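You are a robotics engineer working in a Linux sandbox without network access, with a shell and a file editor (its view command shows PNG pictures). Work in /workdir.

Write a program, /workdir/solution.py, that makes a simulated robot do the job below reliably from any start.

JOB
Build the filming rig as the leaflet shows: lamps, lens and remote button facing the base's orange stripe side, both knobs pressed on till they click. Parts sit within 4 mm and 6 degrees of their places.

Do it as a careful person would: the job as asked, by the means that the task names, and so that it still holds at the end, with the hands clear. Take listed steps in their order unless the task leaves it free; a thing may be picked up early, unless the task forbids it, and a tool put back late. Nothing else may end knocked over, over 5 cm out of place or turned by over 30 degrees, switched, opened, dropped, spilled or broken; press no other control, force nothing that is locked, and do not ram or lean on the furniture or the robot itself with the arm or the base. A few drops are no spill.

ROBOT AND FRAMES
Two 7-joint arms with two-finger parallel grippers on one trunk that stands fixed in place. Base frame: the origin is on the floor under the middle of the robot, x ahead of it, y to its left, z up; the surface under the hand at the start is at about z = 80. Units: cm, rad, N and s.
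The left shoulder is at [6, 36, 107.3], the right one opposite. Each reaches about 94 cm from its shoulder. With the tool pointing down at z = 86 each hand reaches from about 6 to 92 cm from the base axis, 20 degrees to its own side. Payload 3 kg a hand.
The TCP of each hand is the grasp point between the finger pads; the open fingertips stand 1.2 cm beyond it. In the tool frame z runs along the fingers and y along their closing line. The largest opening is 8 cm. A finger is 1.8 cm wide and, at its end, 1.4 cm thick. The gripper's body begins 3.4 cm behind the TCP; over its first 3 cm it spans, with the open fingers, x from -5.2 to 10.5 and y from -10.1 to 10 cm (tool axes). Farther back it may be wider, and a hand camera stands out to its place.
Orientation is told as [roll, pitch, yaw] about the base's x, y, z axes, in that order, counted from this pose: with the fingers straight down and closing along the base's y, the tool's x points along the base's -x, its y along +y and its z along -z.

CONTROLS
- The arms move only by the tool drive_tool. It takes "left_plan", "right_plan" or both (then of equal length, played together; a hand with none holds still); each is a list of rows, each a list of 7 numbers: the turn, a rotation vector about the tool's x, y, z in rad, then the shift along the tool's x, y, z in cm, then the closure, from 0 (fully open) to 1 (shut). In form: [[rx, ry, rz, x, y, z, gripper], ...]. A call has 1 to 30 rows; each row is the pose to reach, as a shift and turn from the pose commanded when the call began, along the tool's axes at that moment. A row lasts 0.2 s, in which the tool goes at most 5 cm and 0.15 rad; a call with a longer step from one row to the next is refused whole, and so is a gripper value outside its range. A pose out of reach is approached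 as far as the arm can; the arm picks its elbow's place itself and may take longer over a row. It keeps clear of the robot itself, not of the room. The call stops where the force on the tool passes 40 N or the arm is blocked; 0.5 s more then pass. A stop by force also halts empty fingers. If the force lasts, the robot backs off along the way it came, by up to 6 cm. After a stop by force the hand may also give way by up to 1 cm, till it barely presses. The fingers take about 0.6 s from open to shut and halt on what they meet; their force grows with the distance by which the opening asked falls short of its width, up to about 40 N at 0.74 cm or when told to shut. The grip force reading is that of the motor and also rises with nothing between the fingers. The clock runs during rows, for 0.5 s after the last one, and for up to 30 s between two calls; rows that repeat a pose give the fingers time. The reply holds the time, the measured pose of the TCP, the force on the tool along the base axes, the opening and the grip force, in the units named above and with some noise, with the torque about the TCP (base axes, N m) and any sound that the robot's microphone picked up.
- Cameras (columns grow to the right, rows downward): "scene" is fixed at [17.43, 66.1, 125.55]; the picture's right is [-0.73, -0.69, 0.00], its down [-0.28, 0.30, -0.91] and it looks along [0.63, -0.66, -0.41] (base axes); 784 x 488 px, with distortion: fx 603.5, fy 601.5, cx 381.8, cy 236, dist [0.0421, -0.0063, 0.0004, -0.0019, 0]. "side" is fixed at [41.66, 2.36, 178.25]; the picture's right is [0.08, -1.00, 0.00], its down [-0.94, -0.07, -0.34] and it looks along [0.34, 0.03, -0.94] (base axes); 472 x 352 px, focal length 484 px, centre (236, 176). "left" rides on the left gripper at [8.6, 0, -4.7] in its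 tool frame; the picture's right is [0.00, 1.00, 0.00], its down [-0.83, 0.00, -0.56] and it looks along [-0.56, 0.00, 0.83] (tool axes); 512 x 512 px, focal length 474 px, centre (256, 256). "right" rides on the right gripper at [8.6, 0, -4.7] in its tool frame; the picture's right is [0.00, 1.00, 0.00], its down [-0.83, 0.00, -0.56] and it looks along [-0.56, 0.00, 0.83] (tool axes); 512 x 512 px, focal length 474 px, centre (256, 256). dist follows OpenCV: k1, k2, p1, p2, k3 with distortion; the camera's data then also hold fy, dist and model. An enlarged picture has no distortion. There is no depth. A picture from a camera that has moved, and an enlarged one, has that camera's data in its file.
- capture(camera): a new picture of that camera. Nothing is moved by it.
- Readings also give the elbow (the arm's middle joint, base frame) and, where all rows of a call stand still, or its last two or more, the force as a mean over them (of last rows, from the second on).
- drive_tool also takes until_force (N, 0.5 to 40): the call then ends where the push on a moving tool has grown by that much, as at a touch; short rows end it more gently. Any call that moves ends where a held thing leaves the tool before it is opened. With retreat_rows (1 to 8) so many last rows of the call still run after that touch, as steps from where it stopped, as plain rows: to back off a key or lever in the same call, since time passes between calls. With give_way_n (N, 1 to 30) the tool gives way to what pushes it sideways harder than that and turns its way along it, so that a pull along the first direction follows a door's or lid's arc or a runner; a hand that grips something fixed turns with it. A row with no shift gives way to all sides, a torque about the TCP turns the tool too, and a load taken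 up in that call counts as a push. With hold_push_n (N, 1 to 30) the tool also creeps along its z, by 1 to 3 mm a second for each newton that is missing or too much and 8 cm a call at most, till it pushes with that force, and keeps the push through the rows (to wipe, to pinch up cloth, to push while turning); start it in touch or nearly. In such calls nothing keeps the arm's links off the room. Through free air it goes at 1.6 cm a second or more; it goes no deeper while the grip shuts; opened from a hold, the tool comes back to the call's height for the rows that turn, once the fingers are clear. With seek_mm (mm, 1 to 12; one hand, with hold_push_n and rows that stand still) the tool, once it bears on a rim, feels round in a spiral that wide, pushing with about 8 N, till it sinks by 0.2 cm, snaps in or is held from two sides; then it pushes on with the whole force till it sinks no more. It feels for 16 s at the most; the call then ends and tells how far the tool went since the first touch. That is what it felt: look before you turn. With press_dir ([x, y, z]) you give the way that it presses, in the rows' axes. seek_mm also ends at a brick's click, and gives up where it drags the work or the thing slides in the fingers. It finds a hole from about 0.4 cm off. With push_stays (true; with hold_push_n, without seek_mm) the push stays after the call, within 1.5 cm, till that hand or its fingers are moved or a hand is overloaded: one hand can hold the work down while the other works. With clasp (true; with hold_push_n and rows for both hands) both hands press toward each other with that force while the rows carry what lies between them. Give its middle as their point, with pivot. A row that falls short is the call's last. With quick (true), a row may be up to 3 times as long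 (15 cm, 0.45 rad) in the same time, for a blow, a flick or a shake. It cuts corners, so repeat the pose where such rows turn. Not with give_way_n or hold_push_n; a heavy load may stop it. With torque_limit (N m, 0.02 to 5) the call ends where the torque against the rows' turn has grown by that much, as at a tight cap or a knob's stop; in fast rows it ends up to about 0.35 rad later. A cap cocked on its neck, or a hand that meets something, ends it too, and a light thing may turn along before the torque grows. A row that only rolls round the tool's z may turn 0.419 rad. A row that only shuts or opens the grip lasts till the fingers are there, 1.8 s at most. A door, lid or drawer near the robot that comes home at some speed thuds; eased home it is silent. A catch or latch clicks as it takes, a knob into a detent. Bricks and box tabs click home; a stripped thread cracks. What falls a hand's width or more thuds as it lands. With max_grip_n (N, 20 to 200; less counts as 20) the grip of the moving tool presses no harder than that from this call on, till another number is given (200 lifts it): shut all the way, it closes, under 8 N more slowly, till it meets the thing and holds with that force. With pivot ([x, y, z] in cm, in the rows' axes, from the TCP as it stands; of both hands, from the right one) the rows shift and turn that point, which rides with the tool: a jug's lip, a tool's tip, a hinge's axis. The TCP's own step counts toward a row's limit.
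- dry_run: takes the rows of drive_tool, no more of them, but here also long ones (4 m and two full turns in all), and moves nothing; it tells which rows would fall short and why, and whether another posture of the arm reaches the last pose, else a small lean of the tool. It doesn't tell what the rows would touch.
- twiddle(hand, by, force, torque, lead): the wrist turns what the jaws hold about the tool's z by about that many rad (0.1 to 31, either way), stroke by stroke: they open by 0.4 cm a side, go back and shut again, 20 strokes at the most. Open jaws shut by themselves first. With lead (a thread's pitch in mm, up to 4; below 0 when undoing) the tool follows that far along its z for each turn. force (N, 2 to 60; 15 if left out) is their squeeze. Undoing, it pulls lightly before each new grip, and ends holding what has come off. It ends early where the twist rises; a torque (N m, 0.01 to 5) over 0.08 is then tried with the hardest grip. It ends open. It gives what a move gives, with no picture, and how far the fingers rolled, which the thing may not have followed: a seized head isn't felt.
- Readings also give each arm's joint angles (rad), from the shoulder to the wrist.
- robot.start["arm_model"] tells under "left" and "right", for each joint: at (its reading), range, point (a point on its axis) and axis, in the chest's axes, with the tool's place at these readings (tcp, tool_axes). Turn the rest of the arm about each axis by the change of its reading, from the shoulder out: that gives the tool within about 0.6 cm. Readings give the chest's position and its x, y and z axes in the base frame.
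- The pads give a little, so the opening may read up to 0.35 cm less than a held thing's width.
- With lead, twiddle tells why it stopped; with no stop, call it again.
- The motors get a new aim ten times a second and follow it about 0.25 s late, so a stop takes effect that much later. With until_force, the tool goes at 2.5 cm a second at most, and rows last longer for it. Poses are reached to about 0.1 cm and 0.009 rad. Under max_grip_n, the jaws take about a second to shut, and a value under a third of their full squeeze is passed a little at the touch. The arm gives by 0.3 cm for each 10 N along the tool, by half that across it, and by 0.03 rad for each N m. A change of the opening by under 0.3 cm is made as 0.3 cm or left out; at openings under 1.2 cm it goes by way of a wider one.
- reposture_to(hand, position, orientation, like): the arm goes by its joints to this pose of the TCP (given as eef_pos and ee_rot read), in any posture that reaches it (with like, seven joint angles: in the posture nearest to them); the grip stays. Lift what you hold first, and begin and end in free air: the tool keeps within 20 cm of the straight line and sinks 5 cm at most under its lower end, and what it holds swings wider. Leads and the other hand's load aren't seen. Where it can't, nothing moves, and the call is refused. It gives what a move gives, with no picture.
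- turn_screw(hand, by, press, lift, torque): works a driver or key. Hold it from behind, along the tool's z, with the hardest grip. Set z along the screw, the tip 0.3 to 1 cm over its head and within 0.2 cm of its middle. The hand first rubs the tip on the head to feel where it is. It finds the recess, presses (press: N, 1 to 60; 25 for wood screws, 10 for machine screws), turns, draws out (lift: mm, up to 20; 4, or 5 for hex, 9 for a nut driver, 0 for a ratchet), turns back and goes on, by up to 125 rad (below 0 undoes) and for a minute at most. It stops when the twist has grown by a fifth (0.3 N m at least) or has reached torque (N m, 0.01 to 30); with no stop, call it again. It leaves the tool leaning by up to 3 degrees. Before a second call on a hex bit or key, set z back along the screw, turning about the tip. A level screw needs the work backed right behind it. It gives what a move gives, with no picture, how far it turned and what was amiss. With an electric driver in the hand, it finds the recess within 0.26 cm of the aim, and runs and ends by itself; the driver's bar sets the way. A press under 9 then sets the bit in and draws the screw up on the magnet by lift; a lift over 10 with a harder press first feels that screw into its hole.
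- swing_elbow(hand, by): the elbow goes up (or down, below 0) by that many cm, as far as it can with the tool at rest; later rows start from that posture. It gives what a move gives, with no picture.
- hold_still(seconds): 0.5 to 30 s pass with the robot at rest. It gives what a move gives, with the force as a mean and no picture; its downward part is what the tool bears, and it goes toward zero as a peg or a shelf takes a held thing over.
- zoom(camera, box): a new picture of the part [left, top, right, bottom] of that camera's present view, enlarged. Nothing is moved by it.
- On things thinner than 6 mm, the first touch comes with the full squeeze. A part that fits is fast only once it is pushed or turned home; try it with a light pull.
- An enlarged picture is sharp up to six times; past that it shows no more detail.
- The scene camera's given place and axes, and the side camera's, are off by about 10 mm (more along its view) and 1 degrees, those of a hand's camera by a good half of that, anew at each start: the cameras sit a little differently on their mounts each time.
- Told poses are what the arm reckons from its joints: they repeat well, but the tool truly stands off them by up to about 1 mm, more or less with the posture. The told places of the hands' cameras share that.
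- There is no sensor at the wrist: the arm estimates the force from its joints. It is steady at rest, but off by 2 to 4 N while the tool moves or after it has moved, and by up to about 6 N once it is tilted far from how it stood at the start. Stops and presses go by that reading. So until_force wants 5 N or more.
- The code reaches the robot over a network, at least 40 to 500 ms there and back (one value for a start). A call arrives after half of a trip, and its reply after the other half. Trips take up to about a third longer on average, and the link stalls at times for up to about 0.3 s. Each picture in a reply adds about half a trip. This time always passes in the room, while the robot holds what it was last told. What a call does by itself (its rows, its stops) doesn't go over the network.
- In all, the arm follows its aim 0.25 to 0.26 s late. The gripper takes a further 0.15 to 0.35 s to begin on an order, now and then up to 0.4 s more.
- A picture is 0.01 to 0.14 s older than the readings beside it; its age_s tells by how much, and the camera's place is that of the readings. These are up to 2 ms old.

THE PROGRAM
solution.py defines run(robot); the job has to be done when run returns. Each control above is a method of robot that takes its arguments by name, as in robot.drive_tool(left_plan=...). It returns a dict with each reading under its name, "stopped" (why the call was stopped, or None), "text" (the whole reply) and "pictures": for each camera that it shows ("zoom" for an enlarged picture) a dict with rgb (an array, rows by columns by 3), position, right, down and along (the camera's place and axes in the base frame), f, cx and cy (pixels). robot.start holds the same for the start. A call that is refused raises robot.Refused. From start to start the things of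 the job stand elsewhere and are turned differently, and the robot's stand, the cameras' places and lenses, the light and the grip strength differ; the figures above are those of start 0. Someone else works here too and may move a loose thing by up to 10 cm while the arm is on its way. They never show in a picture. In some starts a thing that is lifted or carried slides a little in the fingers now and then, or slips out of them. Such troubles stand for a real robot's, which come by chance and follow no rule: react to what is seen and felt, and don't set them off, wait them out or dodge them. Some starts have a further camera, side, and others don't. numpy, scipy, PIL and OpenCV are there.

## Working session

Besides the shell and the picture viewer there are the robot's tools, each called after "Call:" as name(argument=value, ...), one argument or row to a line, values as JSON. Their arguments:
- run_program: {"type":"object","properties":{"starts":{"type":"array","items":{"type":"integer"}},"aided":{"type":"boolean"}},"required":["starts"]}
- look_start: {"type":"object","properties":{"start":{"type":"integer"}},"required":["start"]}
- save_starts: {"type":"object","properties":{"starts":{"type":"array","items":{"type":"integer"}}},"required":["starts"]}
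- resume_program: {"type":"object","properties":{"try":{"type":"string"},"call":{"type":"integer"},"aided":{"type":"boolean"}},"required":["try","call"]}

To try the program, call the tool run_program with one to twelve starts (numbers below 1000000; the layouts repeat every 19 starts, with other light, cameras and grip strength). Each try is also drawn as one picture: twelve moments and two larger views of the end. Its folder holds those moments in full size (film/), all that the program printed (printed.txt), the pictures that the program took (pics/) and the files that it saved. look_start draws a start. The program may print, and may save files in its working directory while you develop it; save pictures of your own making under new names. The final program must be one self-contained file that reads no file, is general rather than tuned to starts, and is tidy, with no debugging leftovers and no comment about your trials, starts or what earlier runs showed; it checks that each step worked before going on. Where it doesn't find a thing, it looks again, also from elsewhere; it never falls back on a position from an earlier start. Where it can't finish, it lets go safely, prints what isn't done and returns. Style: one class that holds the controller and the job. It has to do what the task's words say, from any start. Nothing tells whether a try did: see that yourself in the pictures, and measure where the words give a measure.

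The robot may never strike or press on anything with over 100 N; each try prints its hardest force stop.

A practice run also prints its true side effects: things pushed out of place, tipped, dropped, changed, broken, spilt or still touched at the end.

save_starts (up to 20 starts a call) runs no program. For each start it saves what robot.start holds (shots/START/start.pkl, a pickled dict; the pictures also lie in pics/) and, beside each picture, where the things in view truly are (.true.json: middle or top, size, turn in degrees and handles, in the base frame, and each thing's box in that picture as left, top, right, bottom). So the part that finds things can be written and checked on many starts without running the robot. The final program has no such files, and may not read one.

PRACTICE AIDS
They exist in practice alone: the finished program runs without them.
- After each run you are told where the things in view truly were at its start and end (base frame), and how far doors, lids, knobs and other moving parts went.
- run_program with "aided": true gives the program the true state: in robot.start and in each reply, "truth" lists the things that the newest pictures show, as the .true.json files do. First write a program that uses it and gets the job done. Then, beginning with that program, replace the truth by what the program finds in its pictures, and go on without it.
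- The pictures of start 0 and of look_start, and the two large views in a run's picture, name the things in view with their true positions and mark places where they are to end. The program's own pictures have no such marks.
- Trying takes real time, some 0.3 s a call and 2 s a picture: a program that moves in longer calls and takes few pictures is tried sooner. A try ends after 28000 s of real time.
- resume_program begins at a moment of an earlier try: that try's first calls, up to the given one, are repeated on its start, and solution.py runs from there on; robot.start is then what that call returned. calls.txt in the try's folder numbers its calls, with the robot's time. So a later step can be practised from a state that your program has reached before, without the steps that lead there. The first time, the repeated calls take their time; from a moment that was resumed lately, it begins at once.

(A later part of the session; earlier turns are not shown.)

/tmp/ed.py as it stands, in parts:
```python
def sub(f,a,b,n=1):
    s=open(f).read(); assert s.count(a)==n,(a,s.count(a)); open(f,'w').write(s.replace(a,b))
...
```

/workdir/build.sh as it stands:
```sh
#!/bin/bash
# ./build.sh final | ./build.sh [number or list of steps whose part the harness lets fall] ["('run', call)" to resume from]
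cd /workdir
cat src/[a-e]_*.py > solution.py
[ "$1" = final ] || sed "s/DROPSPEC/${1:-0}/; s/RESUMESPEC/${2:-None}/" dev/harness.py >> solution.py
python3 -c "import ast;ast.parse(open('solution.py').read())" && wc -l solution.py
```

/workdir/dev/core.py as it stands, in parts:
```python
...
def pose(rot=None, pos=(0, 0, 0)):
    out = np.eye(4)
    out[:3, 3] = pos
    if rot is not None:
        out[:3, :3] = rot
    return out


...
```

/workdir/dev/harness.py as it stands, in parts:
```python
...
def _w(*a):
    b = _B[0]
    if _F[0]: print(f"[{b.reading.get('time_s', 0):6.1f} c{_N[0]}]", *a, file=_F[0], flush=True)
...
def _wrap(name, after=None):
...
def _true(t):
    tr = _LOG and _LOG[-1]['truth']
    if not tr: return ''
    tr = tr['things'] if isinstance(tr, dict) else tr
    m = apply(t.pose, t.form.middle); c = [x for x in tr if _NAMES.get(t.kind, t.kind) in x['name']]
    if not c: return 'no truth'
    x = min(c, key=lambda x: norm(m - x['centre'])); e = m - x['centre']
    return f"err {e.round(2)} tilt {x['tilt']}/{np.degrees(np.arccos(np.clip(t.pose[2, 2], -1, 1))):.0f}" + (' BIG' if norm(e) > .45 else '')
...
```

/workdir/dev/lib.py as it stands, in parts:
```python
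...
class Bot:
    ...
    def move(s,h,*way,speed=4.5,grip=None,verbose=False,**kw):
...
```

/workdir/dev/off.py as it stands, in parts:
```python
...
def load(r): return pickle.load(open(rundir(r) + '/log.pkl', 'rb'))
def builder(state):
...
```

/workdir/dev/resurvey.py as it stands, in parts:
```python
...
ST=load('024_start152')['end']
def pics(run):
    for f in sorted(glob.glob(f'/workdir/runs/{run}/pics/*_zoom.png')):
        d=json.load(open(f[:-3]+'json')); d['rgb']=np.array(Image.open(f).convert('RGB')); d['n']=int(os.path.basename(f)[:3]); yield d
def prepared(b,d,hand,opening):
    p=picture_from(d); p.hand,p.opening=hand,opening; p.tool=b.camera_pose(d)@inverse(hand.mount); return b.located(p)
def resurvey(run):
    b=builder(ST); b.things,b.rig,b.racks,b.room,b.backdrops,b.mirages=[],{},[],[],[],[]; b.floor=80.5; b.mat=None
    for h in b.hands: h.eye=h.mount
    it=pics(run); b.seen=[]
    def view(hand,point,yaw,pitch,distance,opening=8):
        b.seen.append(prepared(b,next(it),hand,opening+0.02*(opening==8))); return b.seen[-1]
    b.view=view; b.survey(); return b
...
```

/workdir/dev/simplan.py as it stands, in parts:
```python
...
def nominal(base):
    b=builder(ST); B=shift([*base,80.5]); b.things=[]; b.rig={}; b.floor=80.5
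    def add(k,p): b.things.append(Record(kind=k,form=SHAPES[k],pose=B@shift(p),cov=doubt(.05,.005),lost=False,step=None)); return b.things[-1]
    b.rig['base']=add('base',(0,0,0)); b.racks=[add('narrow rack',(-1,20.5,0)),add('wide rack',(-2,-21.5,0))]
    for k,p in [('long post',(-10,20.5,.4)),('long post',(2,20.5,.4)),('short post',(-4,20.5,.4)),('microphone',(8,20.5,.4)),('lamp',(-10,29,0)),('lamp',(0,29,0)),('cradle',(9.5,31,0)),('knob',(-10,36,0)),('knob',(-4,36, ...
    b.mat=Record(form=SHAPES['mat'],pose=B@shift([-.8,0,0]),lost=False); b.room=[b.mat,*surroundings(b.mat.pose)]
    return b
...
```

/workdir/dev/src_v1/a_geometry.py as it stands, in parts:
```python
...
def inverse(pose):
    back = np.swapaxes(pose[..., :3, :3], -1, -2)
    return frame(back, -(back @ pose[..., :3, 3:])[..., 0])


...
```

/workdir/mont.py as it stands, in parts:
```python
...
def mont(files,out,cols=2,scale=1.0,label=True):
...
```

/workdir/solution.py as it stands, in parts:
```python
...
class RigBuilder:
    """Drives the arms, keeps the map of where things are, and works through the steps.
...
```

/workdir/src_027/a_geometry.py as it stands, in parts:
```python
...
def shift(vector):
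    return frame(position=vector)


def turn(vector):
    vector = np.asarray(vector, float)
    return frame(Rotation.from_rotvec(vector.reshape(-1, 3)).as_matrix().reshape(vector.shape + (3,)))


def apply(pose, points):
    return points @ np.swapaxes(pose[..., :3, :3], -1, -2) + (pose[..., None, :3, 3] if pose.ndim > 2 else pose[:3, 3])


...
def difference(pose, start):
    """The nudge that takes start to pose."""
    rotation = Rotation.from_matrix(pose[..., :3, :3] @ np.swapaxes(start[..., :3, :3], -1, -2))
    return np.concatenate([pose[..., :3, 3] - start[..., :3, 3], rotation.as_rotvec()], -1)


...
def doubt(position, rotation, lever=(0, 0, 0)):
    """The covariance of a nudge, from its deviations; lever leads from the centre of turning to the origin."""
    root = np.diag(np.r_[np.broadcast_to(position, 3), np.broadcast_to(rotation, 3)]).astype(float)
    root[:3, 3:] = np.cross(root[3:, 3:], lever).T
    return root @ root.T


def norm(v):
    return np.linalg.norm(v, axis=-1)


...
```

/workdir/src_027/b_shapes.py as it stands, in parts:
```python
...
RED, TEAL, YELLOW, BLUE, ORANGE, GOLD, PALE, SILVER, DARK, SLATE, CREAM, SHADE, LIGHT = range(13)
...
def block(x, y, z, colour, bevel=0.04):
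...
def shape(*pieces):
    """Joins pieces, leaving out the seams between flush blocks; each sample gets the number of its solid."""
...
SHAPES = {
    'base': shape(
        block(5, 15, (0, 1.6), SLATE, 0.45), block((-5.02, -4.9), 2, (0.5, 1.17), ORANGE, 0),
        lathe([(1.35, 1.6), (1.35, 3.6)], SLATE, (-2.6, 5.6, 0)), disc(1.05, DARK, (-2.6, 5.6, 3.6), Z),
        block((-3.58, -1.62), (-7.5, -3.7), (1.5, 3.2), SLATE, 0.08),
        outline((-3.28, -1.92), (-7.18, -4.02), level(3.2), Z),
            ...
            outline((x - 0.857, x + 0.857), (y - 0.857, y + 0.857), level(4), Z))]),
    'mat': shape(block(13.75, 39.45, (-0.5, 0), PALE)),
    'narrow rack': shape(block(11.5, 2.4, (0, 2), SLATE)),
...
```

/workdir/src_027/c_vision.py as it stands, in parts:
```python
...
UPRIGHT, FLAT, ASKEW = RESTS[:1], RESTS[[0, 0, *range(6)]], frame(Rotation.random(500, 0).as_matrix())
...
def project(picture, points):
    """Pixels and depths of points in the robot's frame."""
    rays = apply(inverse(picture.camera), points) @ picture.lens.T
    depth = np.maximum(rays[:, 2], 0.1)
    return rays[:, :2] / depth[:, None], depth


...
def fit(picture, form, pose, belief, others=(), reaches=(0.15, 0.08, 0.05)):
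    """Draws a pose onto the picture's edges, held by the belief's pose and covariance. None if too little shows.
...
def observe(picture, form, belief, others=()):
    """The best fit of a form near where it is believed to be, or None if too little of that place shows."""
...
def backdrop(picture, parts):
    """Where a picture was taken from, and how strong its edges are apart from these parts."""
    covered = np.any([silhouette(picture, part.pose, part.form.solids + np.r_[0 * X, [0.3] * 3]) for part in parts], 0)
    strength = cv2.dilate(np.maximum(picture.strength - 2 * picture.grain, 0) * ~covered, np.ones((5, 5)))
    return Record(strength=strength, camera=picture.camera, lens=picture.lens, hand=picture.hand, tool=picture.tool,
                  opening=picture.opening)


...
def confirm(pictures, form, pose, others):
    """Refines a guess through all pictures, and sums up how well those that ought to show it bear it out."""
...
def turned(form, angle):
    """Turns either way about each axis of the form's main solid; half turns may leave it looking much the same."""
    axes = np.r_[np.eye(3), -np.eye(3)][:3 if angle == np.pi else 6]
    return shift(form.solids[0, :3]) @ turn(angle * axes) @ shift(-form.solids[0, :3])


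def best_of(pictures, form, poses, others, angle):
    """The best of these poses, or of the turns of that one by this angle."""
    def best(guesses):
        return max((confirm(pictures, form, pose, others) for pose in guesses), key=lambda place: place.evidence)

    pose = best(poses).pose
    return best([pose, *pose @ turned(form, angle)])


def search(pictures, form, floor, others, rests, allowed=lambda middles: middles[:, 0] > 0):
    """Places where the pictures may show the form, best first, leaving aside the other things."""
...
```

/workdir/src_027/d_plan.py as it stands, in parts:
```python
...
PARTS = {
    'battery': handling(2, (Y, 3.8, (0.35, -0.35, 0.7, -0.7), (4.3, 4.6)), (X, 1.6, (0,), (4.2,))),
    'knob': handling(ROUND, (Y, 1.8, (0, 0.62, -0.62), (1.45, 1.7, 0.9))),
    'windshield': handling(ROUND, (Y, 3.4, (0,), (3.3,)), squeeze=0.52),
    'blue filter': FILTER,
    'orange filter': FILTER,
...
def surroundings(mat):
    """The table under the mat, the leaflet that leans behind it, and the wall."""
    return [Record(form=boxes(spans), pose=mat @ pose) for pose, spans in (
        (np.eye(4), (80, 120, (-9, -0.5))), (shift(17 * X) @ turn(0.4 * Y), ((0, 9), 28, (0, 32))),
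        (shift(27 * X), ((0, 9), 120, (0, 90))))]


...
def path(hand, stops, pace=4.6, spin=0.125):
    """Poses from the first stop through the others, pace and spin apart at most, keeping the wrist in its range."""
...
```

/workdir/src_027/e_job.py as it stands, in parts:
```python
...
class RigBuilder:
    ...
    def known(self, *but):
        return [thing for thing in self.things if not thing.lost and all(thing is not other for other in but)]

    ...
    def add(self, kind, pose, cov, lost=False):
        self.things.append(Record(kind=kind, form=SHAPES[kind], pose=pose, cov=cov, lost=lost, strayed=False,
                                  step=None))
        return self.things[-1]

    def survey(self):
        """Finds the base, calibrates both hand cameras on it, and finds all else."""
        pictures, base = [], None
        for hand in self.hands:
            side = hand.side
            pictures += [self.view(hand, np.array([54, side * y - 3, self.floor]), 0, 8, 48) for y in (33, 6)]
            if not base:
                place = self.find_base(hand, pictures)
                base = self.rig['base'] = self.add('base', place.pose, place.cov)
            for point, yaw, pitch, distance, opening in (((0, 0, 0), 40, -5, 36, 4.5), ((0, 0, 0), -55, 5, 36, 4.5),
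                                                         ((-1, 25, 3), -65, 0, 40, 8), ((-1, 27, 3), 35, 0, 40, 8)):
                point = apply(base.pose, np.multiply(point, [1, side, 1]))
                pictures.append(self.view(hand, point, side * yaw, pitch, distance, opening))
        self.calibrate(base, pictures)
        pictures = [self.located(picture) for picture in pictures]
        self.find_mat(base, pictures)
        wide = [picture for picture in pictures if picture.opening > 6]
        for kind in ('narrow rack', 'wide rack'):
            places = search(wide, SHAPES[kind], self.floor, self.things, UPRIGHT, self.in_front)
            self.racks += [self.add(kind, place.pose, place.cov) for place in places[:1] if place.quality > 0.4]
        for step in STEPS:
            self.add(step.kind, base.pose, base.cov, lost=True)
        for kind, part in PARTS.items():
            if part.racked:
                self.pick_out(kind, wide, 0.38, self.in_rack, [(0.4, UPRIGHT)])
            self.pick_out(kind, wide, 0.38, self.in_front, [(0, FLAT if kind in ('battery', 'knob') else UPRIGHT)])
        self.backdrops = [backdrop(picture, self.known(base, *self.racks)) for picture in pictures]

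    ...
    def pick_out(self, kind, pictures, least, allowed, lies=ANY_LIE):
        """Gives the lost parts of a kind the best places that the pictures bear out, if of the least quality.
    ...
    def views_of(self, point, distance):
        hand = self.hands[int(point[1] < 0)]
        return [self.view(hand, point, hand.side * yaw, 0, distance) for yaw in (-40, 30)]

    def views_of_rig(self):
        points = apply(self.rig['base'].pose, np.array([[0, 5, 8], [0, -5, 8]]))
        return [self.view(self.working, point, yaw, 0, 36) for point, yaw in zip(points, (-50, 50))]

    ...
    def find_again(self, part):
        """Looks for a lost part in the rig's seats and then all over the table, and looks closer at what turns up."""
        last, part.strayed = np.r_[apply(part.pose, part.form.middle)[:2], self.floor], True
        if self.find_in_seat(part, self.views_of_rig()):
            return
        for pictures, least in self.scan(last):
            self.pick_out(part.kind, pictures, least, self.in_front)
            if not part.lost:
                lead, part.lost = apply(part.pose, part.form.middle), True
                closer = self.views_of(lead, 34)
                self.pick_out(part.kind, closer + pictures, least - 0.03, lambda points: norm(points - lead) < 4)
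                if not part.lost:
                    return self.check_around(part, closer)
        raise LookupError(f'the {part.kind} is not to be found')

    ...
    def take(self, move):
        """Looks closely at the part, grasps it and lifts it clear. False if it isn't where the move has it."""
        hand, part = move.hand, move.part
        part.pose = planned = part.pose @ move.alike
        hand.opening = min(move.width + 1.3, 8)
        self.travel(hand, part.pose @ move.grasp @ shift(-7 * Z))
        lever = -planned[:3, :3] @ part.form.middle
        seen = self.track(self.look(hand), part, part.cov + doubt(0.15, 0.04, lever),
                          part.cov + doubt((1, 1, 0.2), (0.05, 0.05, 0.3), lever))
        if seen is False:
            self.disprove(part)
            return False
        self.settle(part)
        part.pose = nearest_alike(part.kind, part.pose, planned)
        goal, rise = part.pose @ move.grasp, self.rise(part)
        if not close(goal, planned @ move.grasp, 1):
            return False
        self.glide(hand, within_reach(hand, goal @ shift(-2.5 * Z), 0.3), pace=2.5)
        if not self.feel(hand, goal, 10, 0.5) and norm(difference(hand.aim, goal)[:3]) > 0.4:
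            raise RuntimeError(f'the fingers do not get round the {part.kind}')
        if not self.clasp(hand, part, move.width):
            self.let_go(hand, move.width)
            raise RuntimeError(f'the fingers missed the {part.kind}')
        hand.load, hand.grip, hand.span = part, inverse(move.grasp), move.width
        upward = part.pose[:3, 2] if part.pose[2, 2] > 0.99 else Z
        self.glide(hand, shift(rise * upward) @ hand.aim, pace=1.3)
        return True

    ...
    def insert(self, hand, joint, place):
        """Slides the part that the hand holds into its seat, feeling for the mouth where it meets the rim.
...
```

View /tmp/mat_a.png

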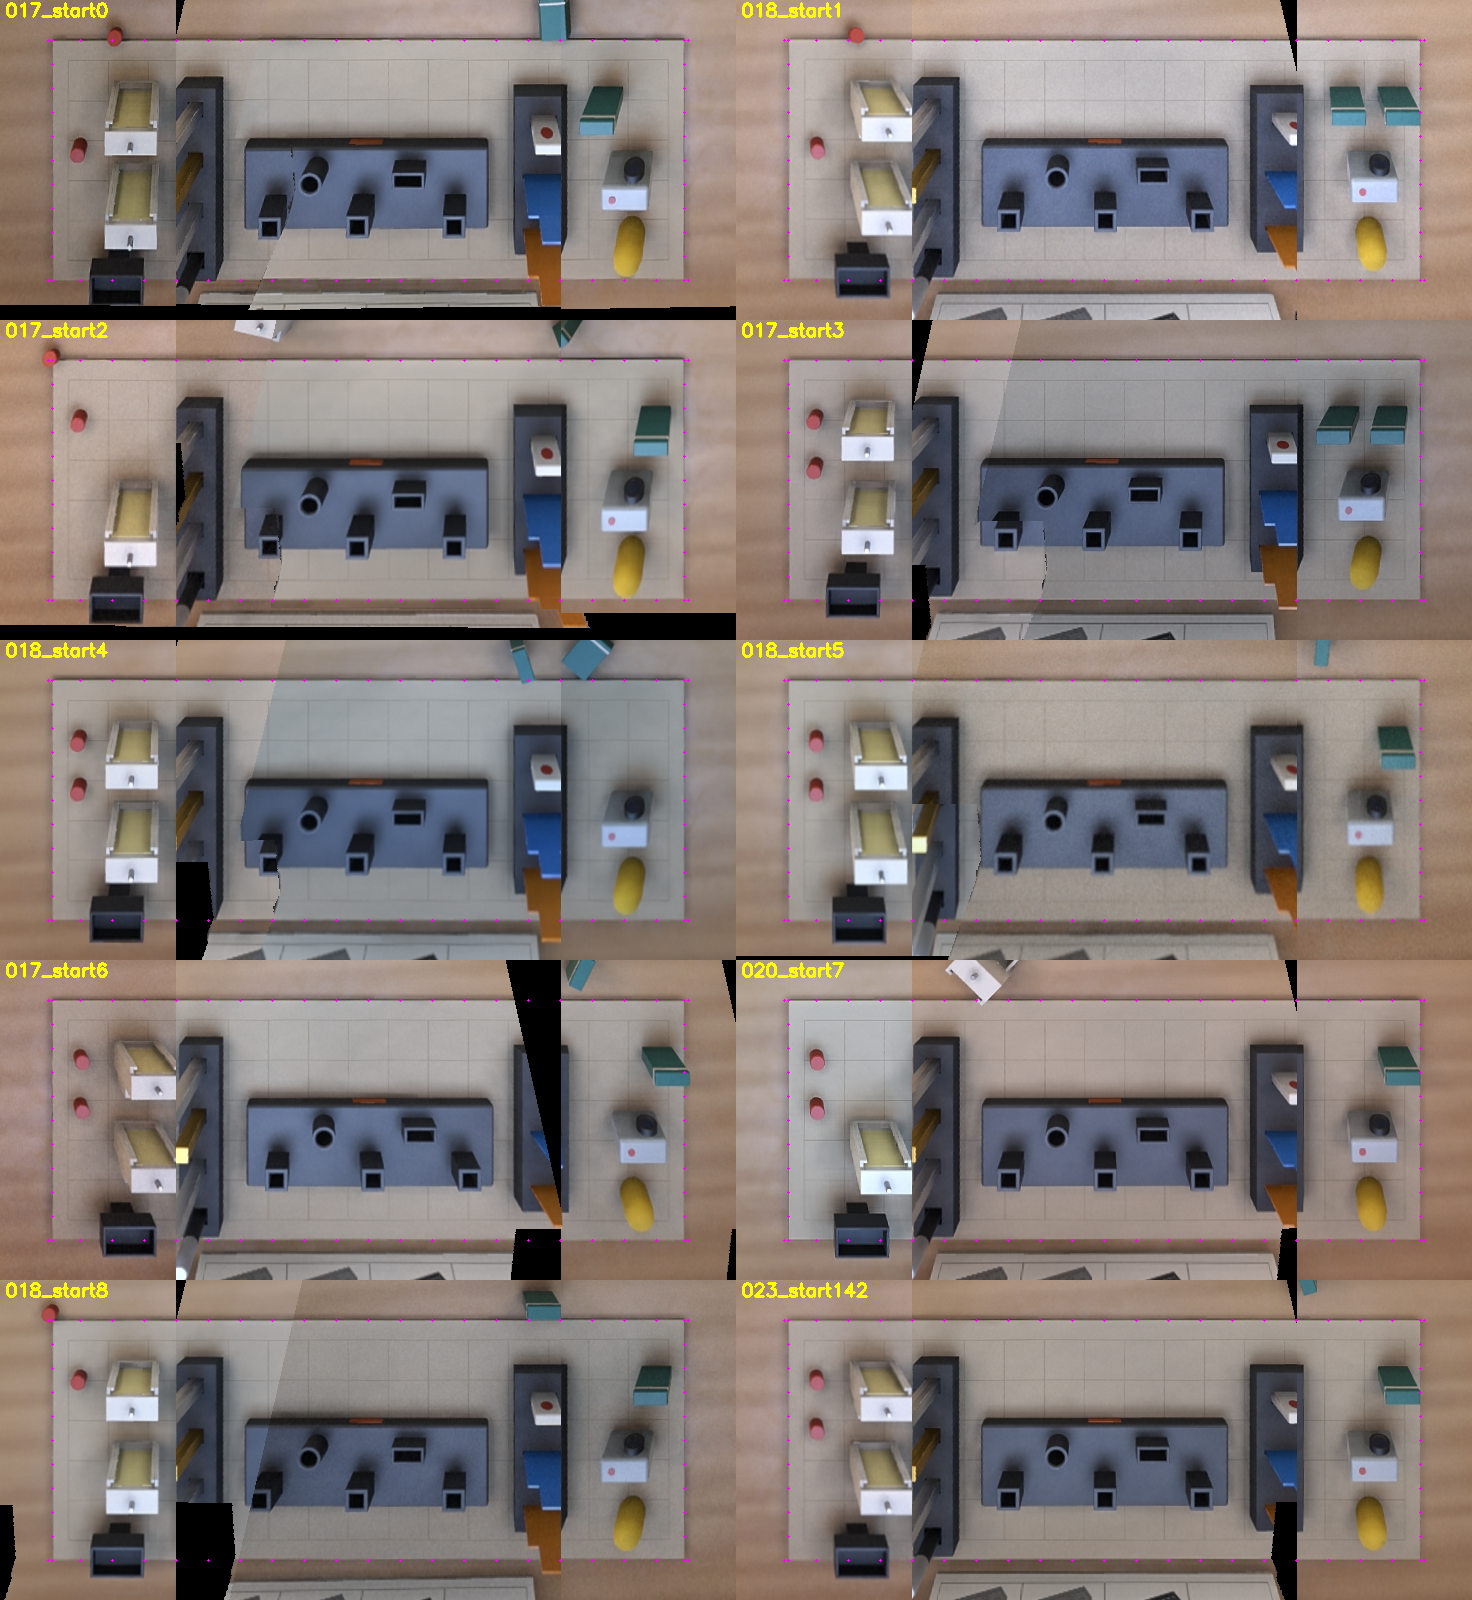

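View /tmp/mat_b.png

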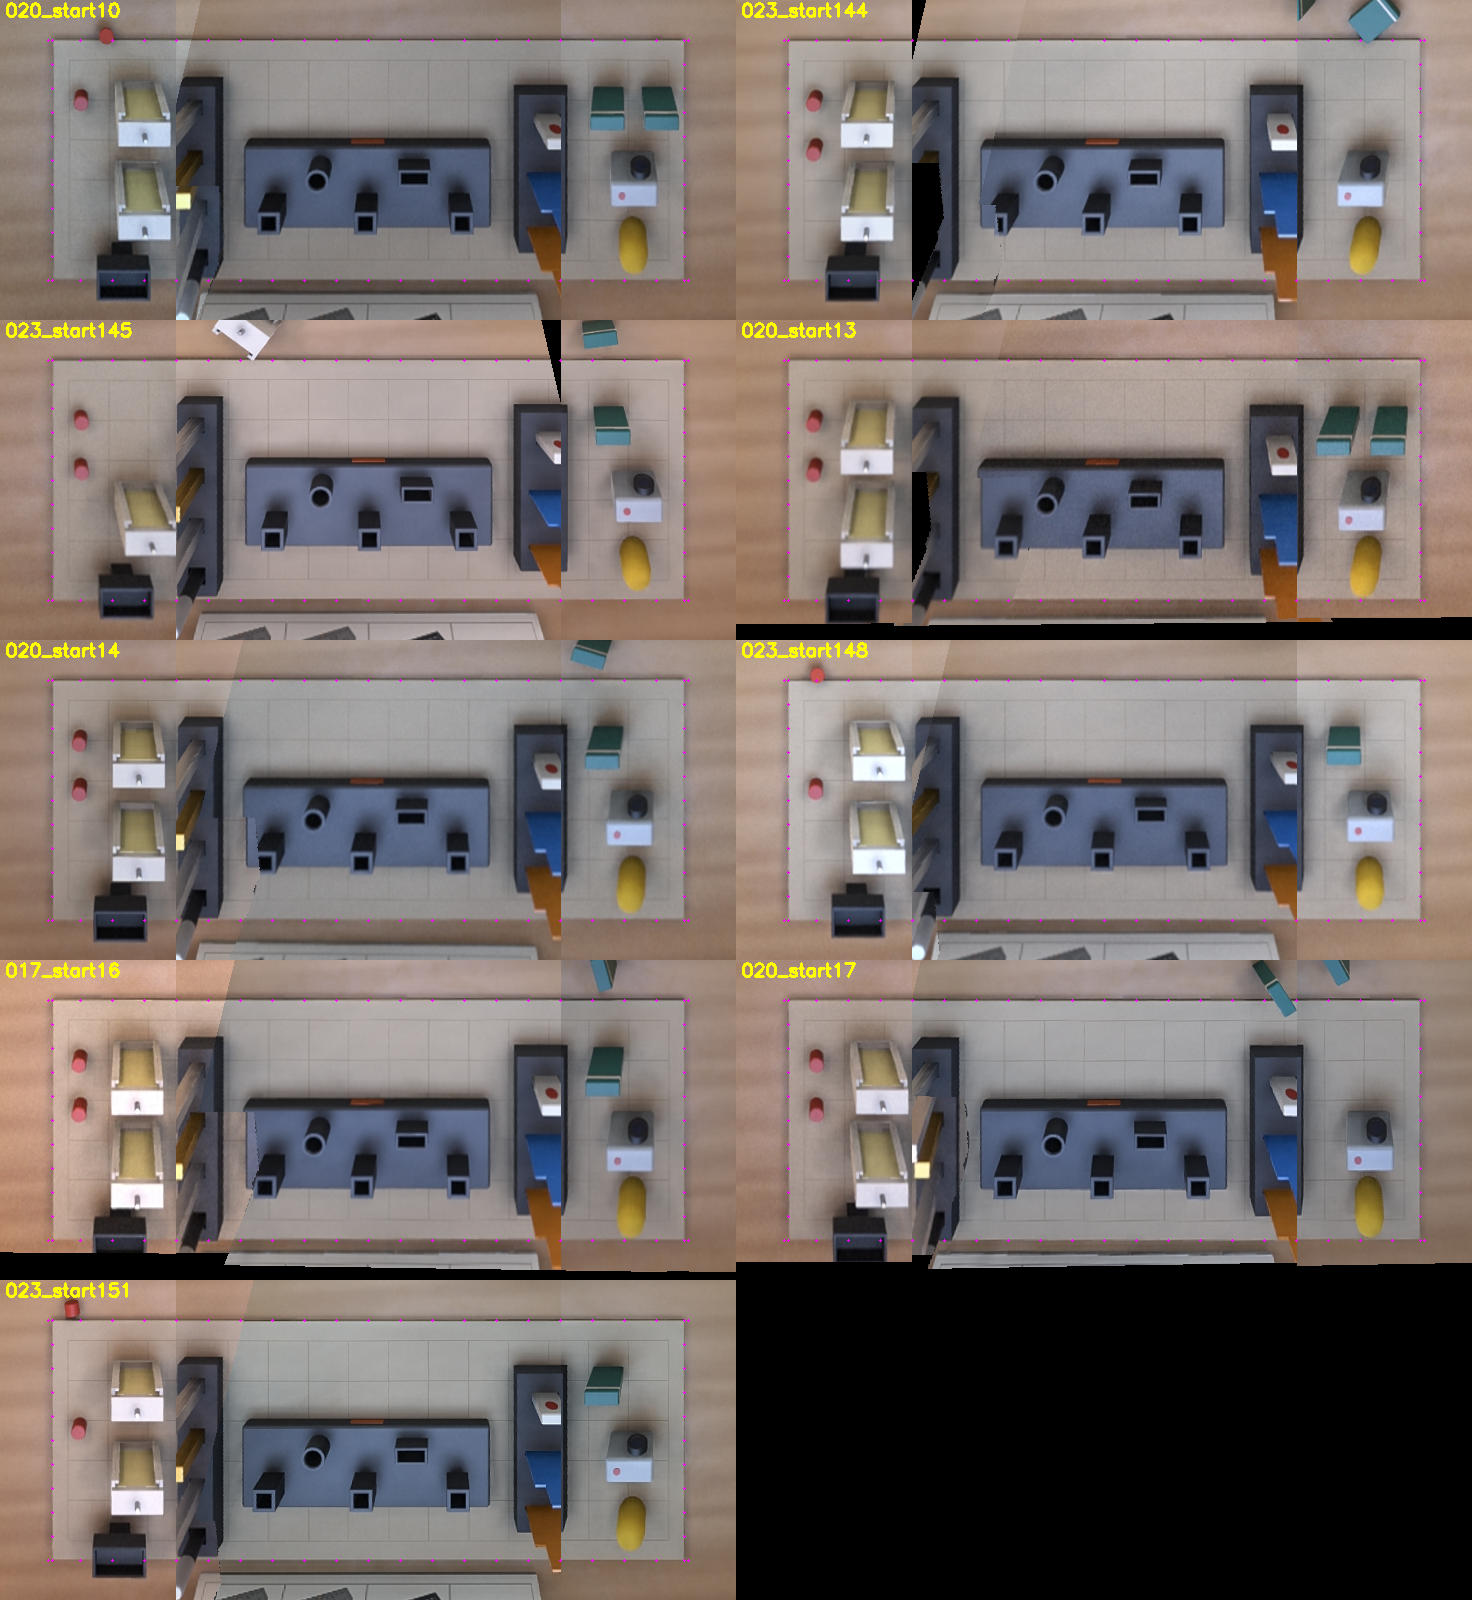

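```bash
cd /workdir && cat /tmp/ed.py; grep -n "def close" -A5 src/a_geometry.py; grep -n "mat\b" src/*.py | grep -v "^src/b" ; python3 - <<'E'
import glob,json
seen={}
for f in sorted(glob.glob('shots/*/pics/*.true.json')):
    s=int(f.split('/')[1]); d=json.load(open(f)); d=d['things'] if isinstance(d,dict) else d
    for t in d:
        if t.get('tilt',0)>5: seen.setdefault(s%19,set()).add((t['name'],t['tilt'],tuple(t['centre'])))
print(len(glob.glob('shots/*')))
for k in sorted(seen): print(k,seen[k])
E
cat > /tmp/t178c.py <<'E'
import sys; sys.path.insert(0,'/workdir/dev')
from resurvey import *
b=builder(ST); S=pickle.load(open('/tmp/s178.pkl','rb'))
for h,(e,m) in zip(b.hands,S): h.eye=e
P={d['n']:d for d in pics('027_start178')}
form=SHAPES['battery']
for n,h in ((20,1),(239,1),(252,1),(256,0),(267,0),(272,0)):
    p=prepared(b,P[n],b.hands[h],8 if n==20 else 2.9)
    pl=[q for fl in (79.95,80.45) for q in search([p],form,fl,[],FLAT,lambda m:m[:,0]<(45 if n==20 else 62))]
    q=max(pl,key=lambda q:q.evidence)
    fs=[observe(p,form,Record(pose=pose,cov=doubt(.15,.04))) for pose in [q.pose,*q.pose@turned(form,np.pi)]]
    print(n,apply(q.pose,form.middle).round(1),[(f.pose[:3,2].round(1).tolist(),round(f.quality,2),round(f.evidence,1)) for f in fs if f])
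E
OMP_NUM_THREADS=1 python3 /tmp/t178c.py
```

```text
def sub(f,a,b,n=1):
    s=open(f).read(); assert s.count(a)==n,(a,s.count(a)); open(f,'w').write(s.replace(a,b))
A,B,C,D,J=['/workdir/src/'+n+'.py' for n in ('a_geometry','b_shapes','c_vision','d_plan','e_job')]
54:def close(pose, other, limit):
55-    """Are two poses within so many cm of each other, with a turn counted at an arm of 5 cm?"""
56-    return norm(norm((pose - other) * [3.5, 3.5, 3.5, 1])) < limit
57-
58-
59-def tipping(start, end):
src/d_plan.py:65:def surroundings(mat):
src/d_plan.py:66:    """The table under the mat, the leaflet that leans behind it, and the wall."""
src/d_plan.py:67:    return [Record(form=boxes(spans), pose=mat @ pose) for pose, spans in (
src/e_job.py:15:        self.floor, self.mat, self.clicks = 80.5, None, 0
src/e_job.py:203:        self.find_mat(base, pictures)
src/e_job.py:259:    def find_mat(self, base, pictures):
src/e_job.py:260:        mat = self.mat = Record(form=SHAPES['mat'], pose=base.pose, cov=doubt((1.5, 1.5, 0.01), (0.001, 0.001, 0.02)))
src/e_job.py:262:            found = fit(picture, mat.form, mat.pose, mat, [base], (1.5, 0.8, 0.4, 0.2))
src/e_job.py:264:                mat.pose, mat.cov = found.pose, found.cov + doubt((0.3, 0.3, 0.001), 0.0005)
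src/e_job.py:265:        self.room = [mat, *surroundings(mat.pose)]
src/e_job.py:268:        return (apply(inverse(self.mat.pose), points)[..., 0] < 21) & (points[..., 0] > 25)
src/e_job.py:275:        """The height of the mat or the table under a point."""
src/e_job.py:276:        return self.floor if inside(self.mat, point * [1, 1, 0] + (self.floor - 0.25) * Z) else self.floor - 0.5
src/e_job.py:281:        allowed tells where to search; a lie tells how high over the mat, and in which rests.
src/e_job.py:301:        """Does a part, so placed, lie on the mat or the table or lean on something, and pass through nothing?"""
src/e_job.py:308:        """Where a loose part lies about flat on the mat or table, or stands in a rack, takes it to be exactly so."""
src/e_job.py:397:        spots = [self.mat.pose[:3, 3] + [x, y, 0] for x in (0, -22) for y in (0, 28, -28)]
src/e_job.py:467:        """Spots on the mat and the table, in front of the base, with room for the part."""
src/e_job.py:468:        spots = apply(self.mat.pose, np.array([[x, y, 0] for y in (0, 11, -11, 22, -22) for x in (-9.5, -20)]))
src/e_job.py:642:        """Puts the part that the hand holds down on the mat or the table."""
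19
0 {('battery pack', 90, (57.2, -18.2, 80.8)), ('lamp knob', 20, (59.5, 36.6, 81.0))}
1 {('lamp knob', 21, (49.6, 21.2, 81.0))}
4 {('battery pack', 90, (51.7, -22.6, 80.8))}
11 {('battery pack', 90, (52.2, -28.9, 80.8))}
15 {('lamp knob', 19, (49.4, 30.8, 81.0))}
18 {('lamp knob', 90, (48.6, 36.9, 80.9))}
20 [ 36.8 -32.6  82.2] [([0.1, 0.1, -1.0], np.float64(0.89), np.float64(43.0)), ([-0.1, -0.1, 1.0], np.float64(0.89), np.float64(45.1)), ([-0.1, -0.1, 1.0], np.float64(0.88), np.float64(44.7)), ([0.1, 0.1, -1.0], np.float64(0.89), np.float64(43.0))]
239 [ 36.5 -32.8  82.7] [([0.0, -0.0, 1.0], np.float64(0.88), np.float64(54.2)), ([0.0, 0.0, -1.0], np.float64(0.78), np.float64(44.3)), ([0.0, 0.0, -1.0], np.float64(0.78), np.float64(44.4)), ([-0.0, -0.0, 1.0], np.float64(0.88), np.float64(53.7))]
252 [46.9  1.1 81.8] [([-0.7, -0.7, -0.0], np.float64(0.85), np.float64(45.4)), ([0.7, 0.7, 0.0], np.float64(0.74), np.float64(31.4)), ([0.7, 0.7, 0.0], np.float64(0.71), np.float64(30.4)), ([-0.7, -0.7, -0.0], np.float64(0.85), np.float64(45.8))]
256 [46.3  1.3 82.5] [([-0.0, 0.0, 1.0], np.float64(0.66), np.float64(18.8)), ([0.0, -0.0, -1.0], np.float64(0.62), np.float64(11.9)), ([0.0, -0.0, -1.0], np.float64(0.79), np.float64(36.9)), ([-0.0, 0.0, 1.0], np.float64(0.66), np.float64(18.8))]
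267 [ 57.7 -19.7  82.5] [([0.0, 0.0, -1.0], np.float64(0.83), np.float64(37.4)), ([-0.0, -0.0, 1.0], np.float64(0.68), np.float64(28.2)), ([-0.0, -0.0, 1.0], np.float64(0.7), np.float64(29.0)), ([0.0, 0.0, -1.0], np.float64(0.8), np.float64(36.2))]
272 [ 57.  -21.3  83.1] [([-0.0, 0.0, -1.0], np.float64(0.95), np.float64(54.0)), ([0.0, -0.0, 1.0], np.float64(0.59), np.float64(24.3)), ([0.0, -0.0, 1.0], np.float64(0.59), np.float64(24.3)), ([-0.0, 0.0, -1.0], np.float64(0.95), np.float64(54.0))]
```

```bash
cd /workdir && python3 - <<'E'
exec(open('/tmp/ed.py').read())
sub(B,"'mat': shape(block(13.75, 39.45, (-0.5, 0), PALE)),","'mat': shape(block((-17, 13), 39.5, (-0.5, 0), PALE)),")
sub(D,"(shift(17 * X) @ turn(0.4 * Y),","(shift(16.2 * X) @ turn(0.4 * Y),")
sub(D,"(shift(27 * X), ((0, 9)","(shift(26.2 * X), ((0, 9)")
sub(J,"points)[..., 0] < 21) &","points)[..., 0] < 20) &")
sub(J,"for x in (0, -22) for y in (0, 28, -28)]","for x in (-1, -23) for y in (0, 28, -28)]")
sub(J,"for x in (-9.5, -20)]))","for x in (-10.5, -22.5)]))")
sub(C,'''    """The best of these poses, or of the turns of that one by this angle."""
    def best(guesses):
        return max((confirm(pictures, form, pose, others) for pose in guesses), key=lambda place: place.evidence)
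''','''    """The best of these poses, or of the turns of that one by this angle; upside down needs more evidence."""
    def best(guesses):
        places = [confirm(pictures, form, pose, others) for pose in guesses]
        return max(places, key=lambda place: place.evidence * (0.88 if place.pose[2, 2] < -0.9 else 1))
''')
sub(J,"norm(difference(hand.aim, goal)[:3]) > 0.4:","norm(difference(hand.aim, goal)[:3]) > 0.7:")
sub(J,"hand.load, hand.grip, hand.span = part, inverse(move.grasp), move.width","hand.load, hand.grip, hand.span = part, inverse(hand.aim) @ part.pose, move.width")
E
sed -i 's/shift(\[-.8,0,0\])/shift([0,0,0])/' dev/simplan.py
cat > dev/surveycheck.py <<'E'
import sys; sys.path.insert(0,'/workdir/dev')
from resurvey import *
N={'base':'rig base','lamp':'lamp head','battery':'battery pack'}
for run in sys.argv[1:]:
    s=int(run.split('start')[1])%19; tr={}
    for f in glob.glob('/workdir/shots/*/pics/*.true.json'):
        if int(f.split('/')[3])%19==s:
            d=json.load(open(f)); d=d['things'] if isinstance(d,dict) else d
            for t in d: tr[(t['name'],tuple(t['centre']))]=t
    b=resurvey(run); base=b.rig['base']; bad=[]
    for t in b.things:
        if t.kind not in PARTS: continue
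        c=[x for x in tr.values() if N.get(t.kind,t.kind) in x['name']]; m=apply(t.pose,t.form.middle)
        if t.lost: bad.append(t.kind+' LOST'); continue
        if not c: continue
        x=min(c,key=lambda x:norm(m-x['centre'])); tilt=np.degrees(np.arccos(np.clip(t.pose[2,2],-1,1)))
        if norm(m-x['centre'])>.4 or abs(tilt-x['tilt'])>8: bad.append(f"{t.kind} {m.round(1)} err {norm(m-x['centre']):.1f} tilt {tilt:.0f}/{x['tilt']}")
    print(run,'mat',(inverse(base.pose)@b.mat.pose)[:2,3].round(2),np.degrees(difference(b.mat.pose,base.pose)[5]).round(2),bad,flush=True)
E
export OMP_NUM_THREADS=1
(python3 dev/surveycheck.py 027_start178 027_start174 027_start176 027_start177 027_start179 027_start181 020_start10 023_start151 023_start144 023_start148 > /tmp/sa.txt 2>&1 &
python3 dev/surveycheck.py 024_start152 024_start153 024_start156 024_start163 024_start167 024_start169 023_start135 023_start142 023_start145 020_start14 > /tmp/sb.txt 2>&1; wait); cat /tmp/sa.txt /tmp/sb.txt
```

```text
Still running in the background as job /tmp/bash_jobs.1000/06a083193bf2 (pid 10718).
```

```bash
cat /tmp/sa.txt /tmp/sb.txt; top -bn1 | head -12
```

```text
027_start178 mat [0.08 0.07] 0.02 ['battery [ 36.6 -32.6  82.8] err 0.2 tilt 174/0', 'knob [63.3 25.9 81.2] err 6.0 tilt 0/0']
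027_start174 mat [ 0.02 -0.  ] -0.02 ['knob [63.4 41.1 81.3] err 6.1 tilt 0/0']
027_start176 mat [0.04 0.03] -0.02 ['knob [68.4 31.  81.3] err 6.1 tilt 0/0']
027_start177 mat [-0.02  0.01] 0.04 ['knob [63.3 21.1 81.2] err 6.0 tilt 0/0']
027_start179 mat [0.04 0.  ] 0.02 ['knob [49.3 44.7 80.7] err 8.8 tilt 0/0']
024_start152 mat [-0.    0.01] 0.0 ['knob [73.3 41.  81.2] err 14.5 tilt 0/20']
024_start153 mat [ 0.03 -0.01] 0.02 ['knob [63.3 26.1 81.3] err 14.5 tilt 0/21']
024_start156 mat [ 0.04 -0.02] -0.04 ['knob [68.3 41.1 81.3] err 6.0 tilt 0/0']
024_start163 mat [-0.01  0.06] 0.01 ['knob [68.4 41.  81.2] err 6.1 tilt 0/0']
top - 06:00:30 up 19:21,  0 users,  load average: 2.05, 1.90, 1.29
Tasks: 84 total, 3 running, 81 sleep, 0 d-sleep, 0 stopped, 0 zombie
%Cpu(s): 97.8 us,  2.2 sy,  0.0 ni,  0.0 id,  0.0 wa,  0.0 hi,  0.0 si,  0.0 st 
MiB Mem :   3984.7 total,   1333.4 free,   2393.2 used,    494.1 buff/cache     
MiB Swap:      0.0 total,      0.0 free,      0.0 used.   1591.5 avail Mem 

  PID USER      PR  NI    VIRT    RES    SHR S  %CPU  %MEM     TIME+ COMMAND
10724 agent     20   0 1484944   1.0g  59380 R  93.6  26.8   9:32.18 python3.13
10725 agent     20   0 1473676   1.0g  59772 R  93.6  26.6   9:32.02 python3.13
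 8278 root      20   0       0      0      0 I   4.7   0.0   2:17.77 kdamond.0
    1 root      10 -10   70020  15080  10128 S   0.0   0.4   6:42.04 process_a+
    2 root      20   0       0      0      0 S   0.0   0.0   0:00.03 kthreadd
```

```bash
kill -- -$(cat /tmp/bash_jobs.1000/06a083193bf2/pid); cd /workdir && cat > /tmp/t178d.py <<'E'
import sys; sys.path.insert(0,'/workdir/dev')
from resurvey import *
b=builder(ST); S=pickle.load(open('/tmp/s178.pkl','rb'))
for h,(e,m) in zip(b.hands,S): h.eye=e
P={d['n']:d for d in pics('027_start178')}
form=SHAPES['battery']
ps=[prepared(b,P[n],b.hands[h],8) for n,h in ((3,0),(6,0),(14,0),(16,0),(20,1),(22,1),(30,1),(32,1))]
import time
for k in range(4):
    t=time.process_time()
    pl=search(ps,form,80.43,[],FLAT,lambda m:(m[...,0]<45)&(m[...,0]>25))
    q=pl[0]
    print(apply(q.pose,form.middle).round(2),q.pose[:3,2].round(2),round(q.quality,2),round(q.evidence,1),time.process_time()-t)
    for pose in [q.pose,*q.pose@turned(form,np.pi)]:
        c=confirm(ps,form,pose,[]); print('   ',apply(c.pose,form.middle).round(2),c.pose[:3,2].round(2),round(c.quality,2),round(c.evidence,1),[(i,round(f.quality,2),round(f.share,2)) for i,p in enumerate(ps) for f in [fit(p,form,c.pose,c)] if f])
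ims=[]
for i,n in ((4,20),(5,22),(6,30),(7,32)):
    p=ps[i]; p.rgb=P[n]['rgb']; u,v=project(p,np.array([[36.6,-32.7,82.6]]))[0][0]; print(n,u,v)
    u,v=int(np.clip(u,50,461)),int(np.clip(v,50,461)); ims.append(cv2.resize(p.rgb[v-50:v+50,u-50:u+50,::-1],None,fx=4,fy=4,interpolation=cv2.INTER_CUBIC))
mont(ims,'/tmp/o178.png',4,1)
E
OMP_NUM_THREADS=1 python3 /tmp/t178d.py
```

```text
[ 36.73 -32.67  83.1 ] [ 0.14  0.14 -0.98] 0.71 38.7 1.1575849070000004
    [ 36.74 -32.67  83.07] [ 0.14  0.13 -0.98] 0.72 41.0 [(4, np.float64(0.86), np.float64(1.0)), (5, np.float64(0.04), np.float64(0.13))]
    [ 36.74 -32.67  83.1 ] [-0.14 -0.13  0.98] 0.61 33.7 [(4, np.float64(0.73), np.float64(1.0))]
    [ 36.74 -32.67  83.1 ] [-0.14 -0.13  0.98] 0.61 33.7 [(4, np.float64(0.73), np.float64(1.0))]
    [ 36.74 -32.67  83.07] [ 0.14  0.13 -0.98] 0.72 41.0 [(4, np.float64(0.86), np.float64(1.0)), (5, np.float64(0.04), np.float64(0.13))]
[ 36.76 -32.74  82.7 ] [-0.11 -0.04  0.99] 0.63 41.3 0.7945705779999983
    [ 36.77 -32.74  82.65] [-0.11 -0.04  0.99] 0.6 30.7 [(4, np.float64(0.73), np.float64(1.0)), (5, np.float64(0.06), np.float64(0.07))]
    [ 36.8  -32.75  82.66] [ 0.11  0.03 -0.99] 0.45 17.8 [(4, np.float64(0.72), np.float64(1.0)), (5, np.float64(0.06), np.float64(0.15))]
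    [ 36.8  -32.75  82.66] [ 0.11  0.03 -0.99] 0.45 17.8 [(4, np.float64(0.72), np.float64(1.0)), (5, np.float64(0.06), np.float64(0.15))]
    [ 36.77 -32.74  82.65] [-0.11 -0.04  0.99] 0.6 30.7 [(4, np.float64(0.73), np.float64(1.0)), (5, np.float64(0.06), np.float64(0.07))]
[ 36.81 -32.59  82.41] [ 0.15  0.13 -0.98] 0.63 36.0 0.855628080999999
    [ 36.8  -32.6   82.48] [ 0.14  0.13 -0.98] 0.74 43.0 [(4, np.float64(0.89), np.float64(1.0)), (5, np.float64(0.03), np.float64(0.2))]
    [ 36.8  -32.59  82.46] [-0.14 -0.13  0.98] 0.6 32.7 [(4, np.float64(0.72), np.float64(1.0)), (5, np.float64(0.0), np.float64(0.11))]
    [ 36.8  -32.59  82.46] [-0.14 -0.13  0.98] 0.6 32.7 [(4, np.float64(0.72), np.float64(1.0)), (5, np.float64(0.0), np.float64(0.11))]
    [ 36.8  -32.6   82.48] [ 0.14  0.13 -0.98] 0.74 43.0 [(4, np.float64(0.89), np.float64(1.0)), (5, np.float64(0.03), np.float64(0.2))]
[ 36.92 -32.66  82.52] [-0.15 -0.07  0.99] 0.72 47.2 0.7723013650000006
    [ 36.92 -32.67  82.41] [-0.14 -0.06  0.99] 0.73 28.6 [(4, np.float64(0.87), np.float64(1.0)), (5, np.float64(0.02), np.float64(0.1))]
    [ 36.95 -32.66  82.47] [ 0.15  0.06 -0.99] 0.58 29.5 [(4, np.float64(0.9), np.float64(1.0)), (5, np.float64(0.02), np.float64(0.19))]
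    [ 36.95 -32.66  82.47] [ 0.15  0.06 -0.99] 0.58 29.5 [(4, np.float64(0.9), np.float64(1.0)), (5, np.float64(0.02), np.float64(0.19))]
    [ 36.92 -32.67  82.41] [-0.14 -0.06  0.99] 0.73 28.6 [(4, np.float64(0.87), np.float64(1.0)), (5, np.float64(0.02), np.float64(0.1))]
20 299.93849828301757 82.10775085369004
22 -27.815056959984897 82.3662821131947
30 619.2325956580984 138.33463527104095
32 24.933786404343724 -151.3972928113472
```

View /tmp/o178.png

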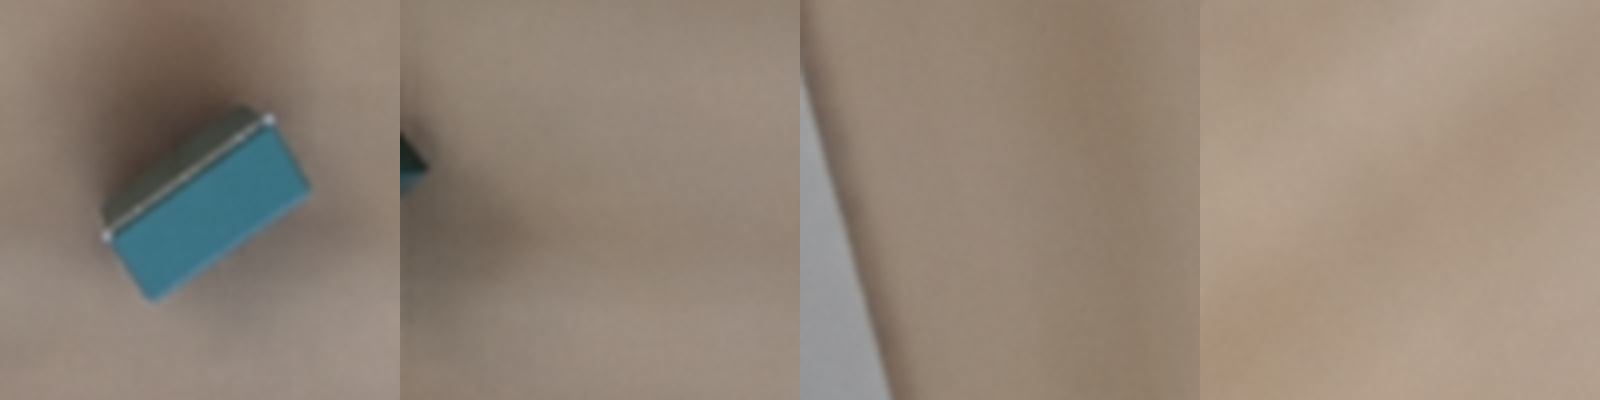

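```bash
cd /workdir && cp src_027/c_vision.py src/c_vision.py && python3 - <<'E'
exec(open('/tmp/ed.py').read())
sub(J,"""        self.backdrops = [backdrop(""","""        for part in self.known():
            if part.pose[2, 2] < 0.995:
                self.look_closer(part, wide, 0.38)
        self.backdrops = [backdrop(""")
sub(J,'''"""Finds the base, calibrates both hand cameras on it, and finds all else."""''','''"""Finds the base, calibrates both hand cameras on it, finds all else, and looks closer at what isn't upright."""''')
sub(J,"""                lead, part.lost = apply(part.pose, part.form.middle), True
                closer = self.views_of(lead, 34)
                self.pick_out(part.kind, closer + pictures, least - 0.03, lambda points: norm(points - lead) < 4)
""","""                closer = self.look_closer(part, pictures, least - 0.03)
""")
sub(J,"""    def views_of_rig(self):""",'''    def look_closer(self, part, pictures, least):
        """Finds a part anew, or loses it, by these pictures and two close ones, which it returns."""
        lead = apply(part.pose, part.form.middle)
        closer, part.lost = self.views_of(lead, 34), True
        self.pick_out(part.kind, closer + pictures, least, lambda points: norm(points - lead) < 4)
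        return closer

    def views_of_rig(self):''')
E
awk 'length>120' src/*.py; cat dev/quick.py
```

```text
        """Finds the base, calibrates both hand cameras on it, finds all else, and looks closer at what isn't upright."""

_ONLY = ('right post', 'right lamp', 'right battery', 'blue filter', 'right knob')
RigBuilder.open_steps = lambda self: [s for s in STEPS if s.name not in self.rig and s.name in _ONLY]
def _linger(b, n):
    for _ in range(n):
        b.reading = b.robot.hold_still(seconds=30)
        tr = b.robot.zoom(camera=b.working.name, box=[0, 0, 512, 512])['truth']; tr = tr['things'] if isinstance(tr, dict) else tr
        _w('LINGER', [(x['name'], x['centre'], x['tilt']) for x in tr if x['name'] in ('lamp head', 'long post', 'lamp knob', 'blue filter') and x['centre'][2] > 87])
_wrap('fit_part', lambda b, r, t, m, s: _linger(b, {'right knob': 2}.get(s.name, 0)))
```

```bash
cd /workdir && python3 - <<'E'
exec(open('/tmp/ed.py').read())
sub(J,'''"""Finds the base, calibrates both hand cameras on it, finds all else, and looks closer at what isn't upright."""''','''"""Finds the base, calibrates the hand cameras on it, finds all else, and looks closer at what isn't upright."""''')
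E
awk 'length>120' src/*.py; ./build.sh && cat >> solution.py <<'E'
RigBuilder.open_steps = lambda self: []
_wrap('look_closer', lambda b, r, t, part, *a: _w('CLOSER', part.kind, part.lost, apply(part.pose, part.form.middle).round(2), part.pose[:3, 2].round(2), 'cpu', round(t), _true(part)))
E
```

```text
1846 solution.py
```

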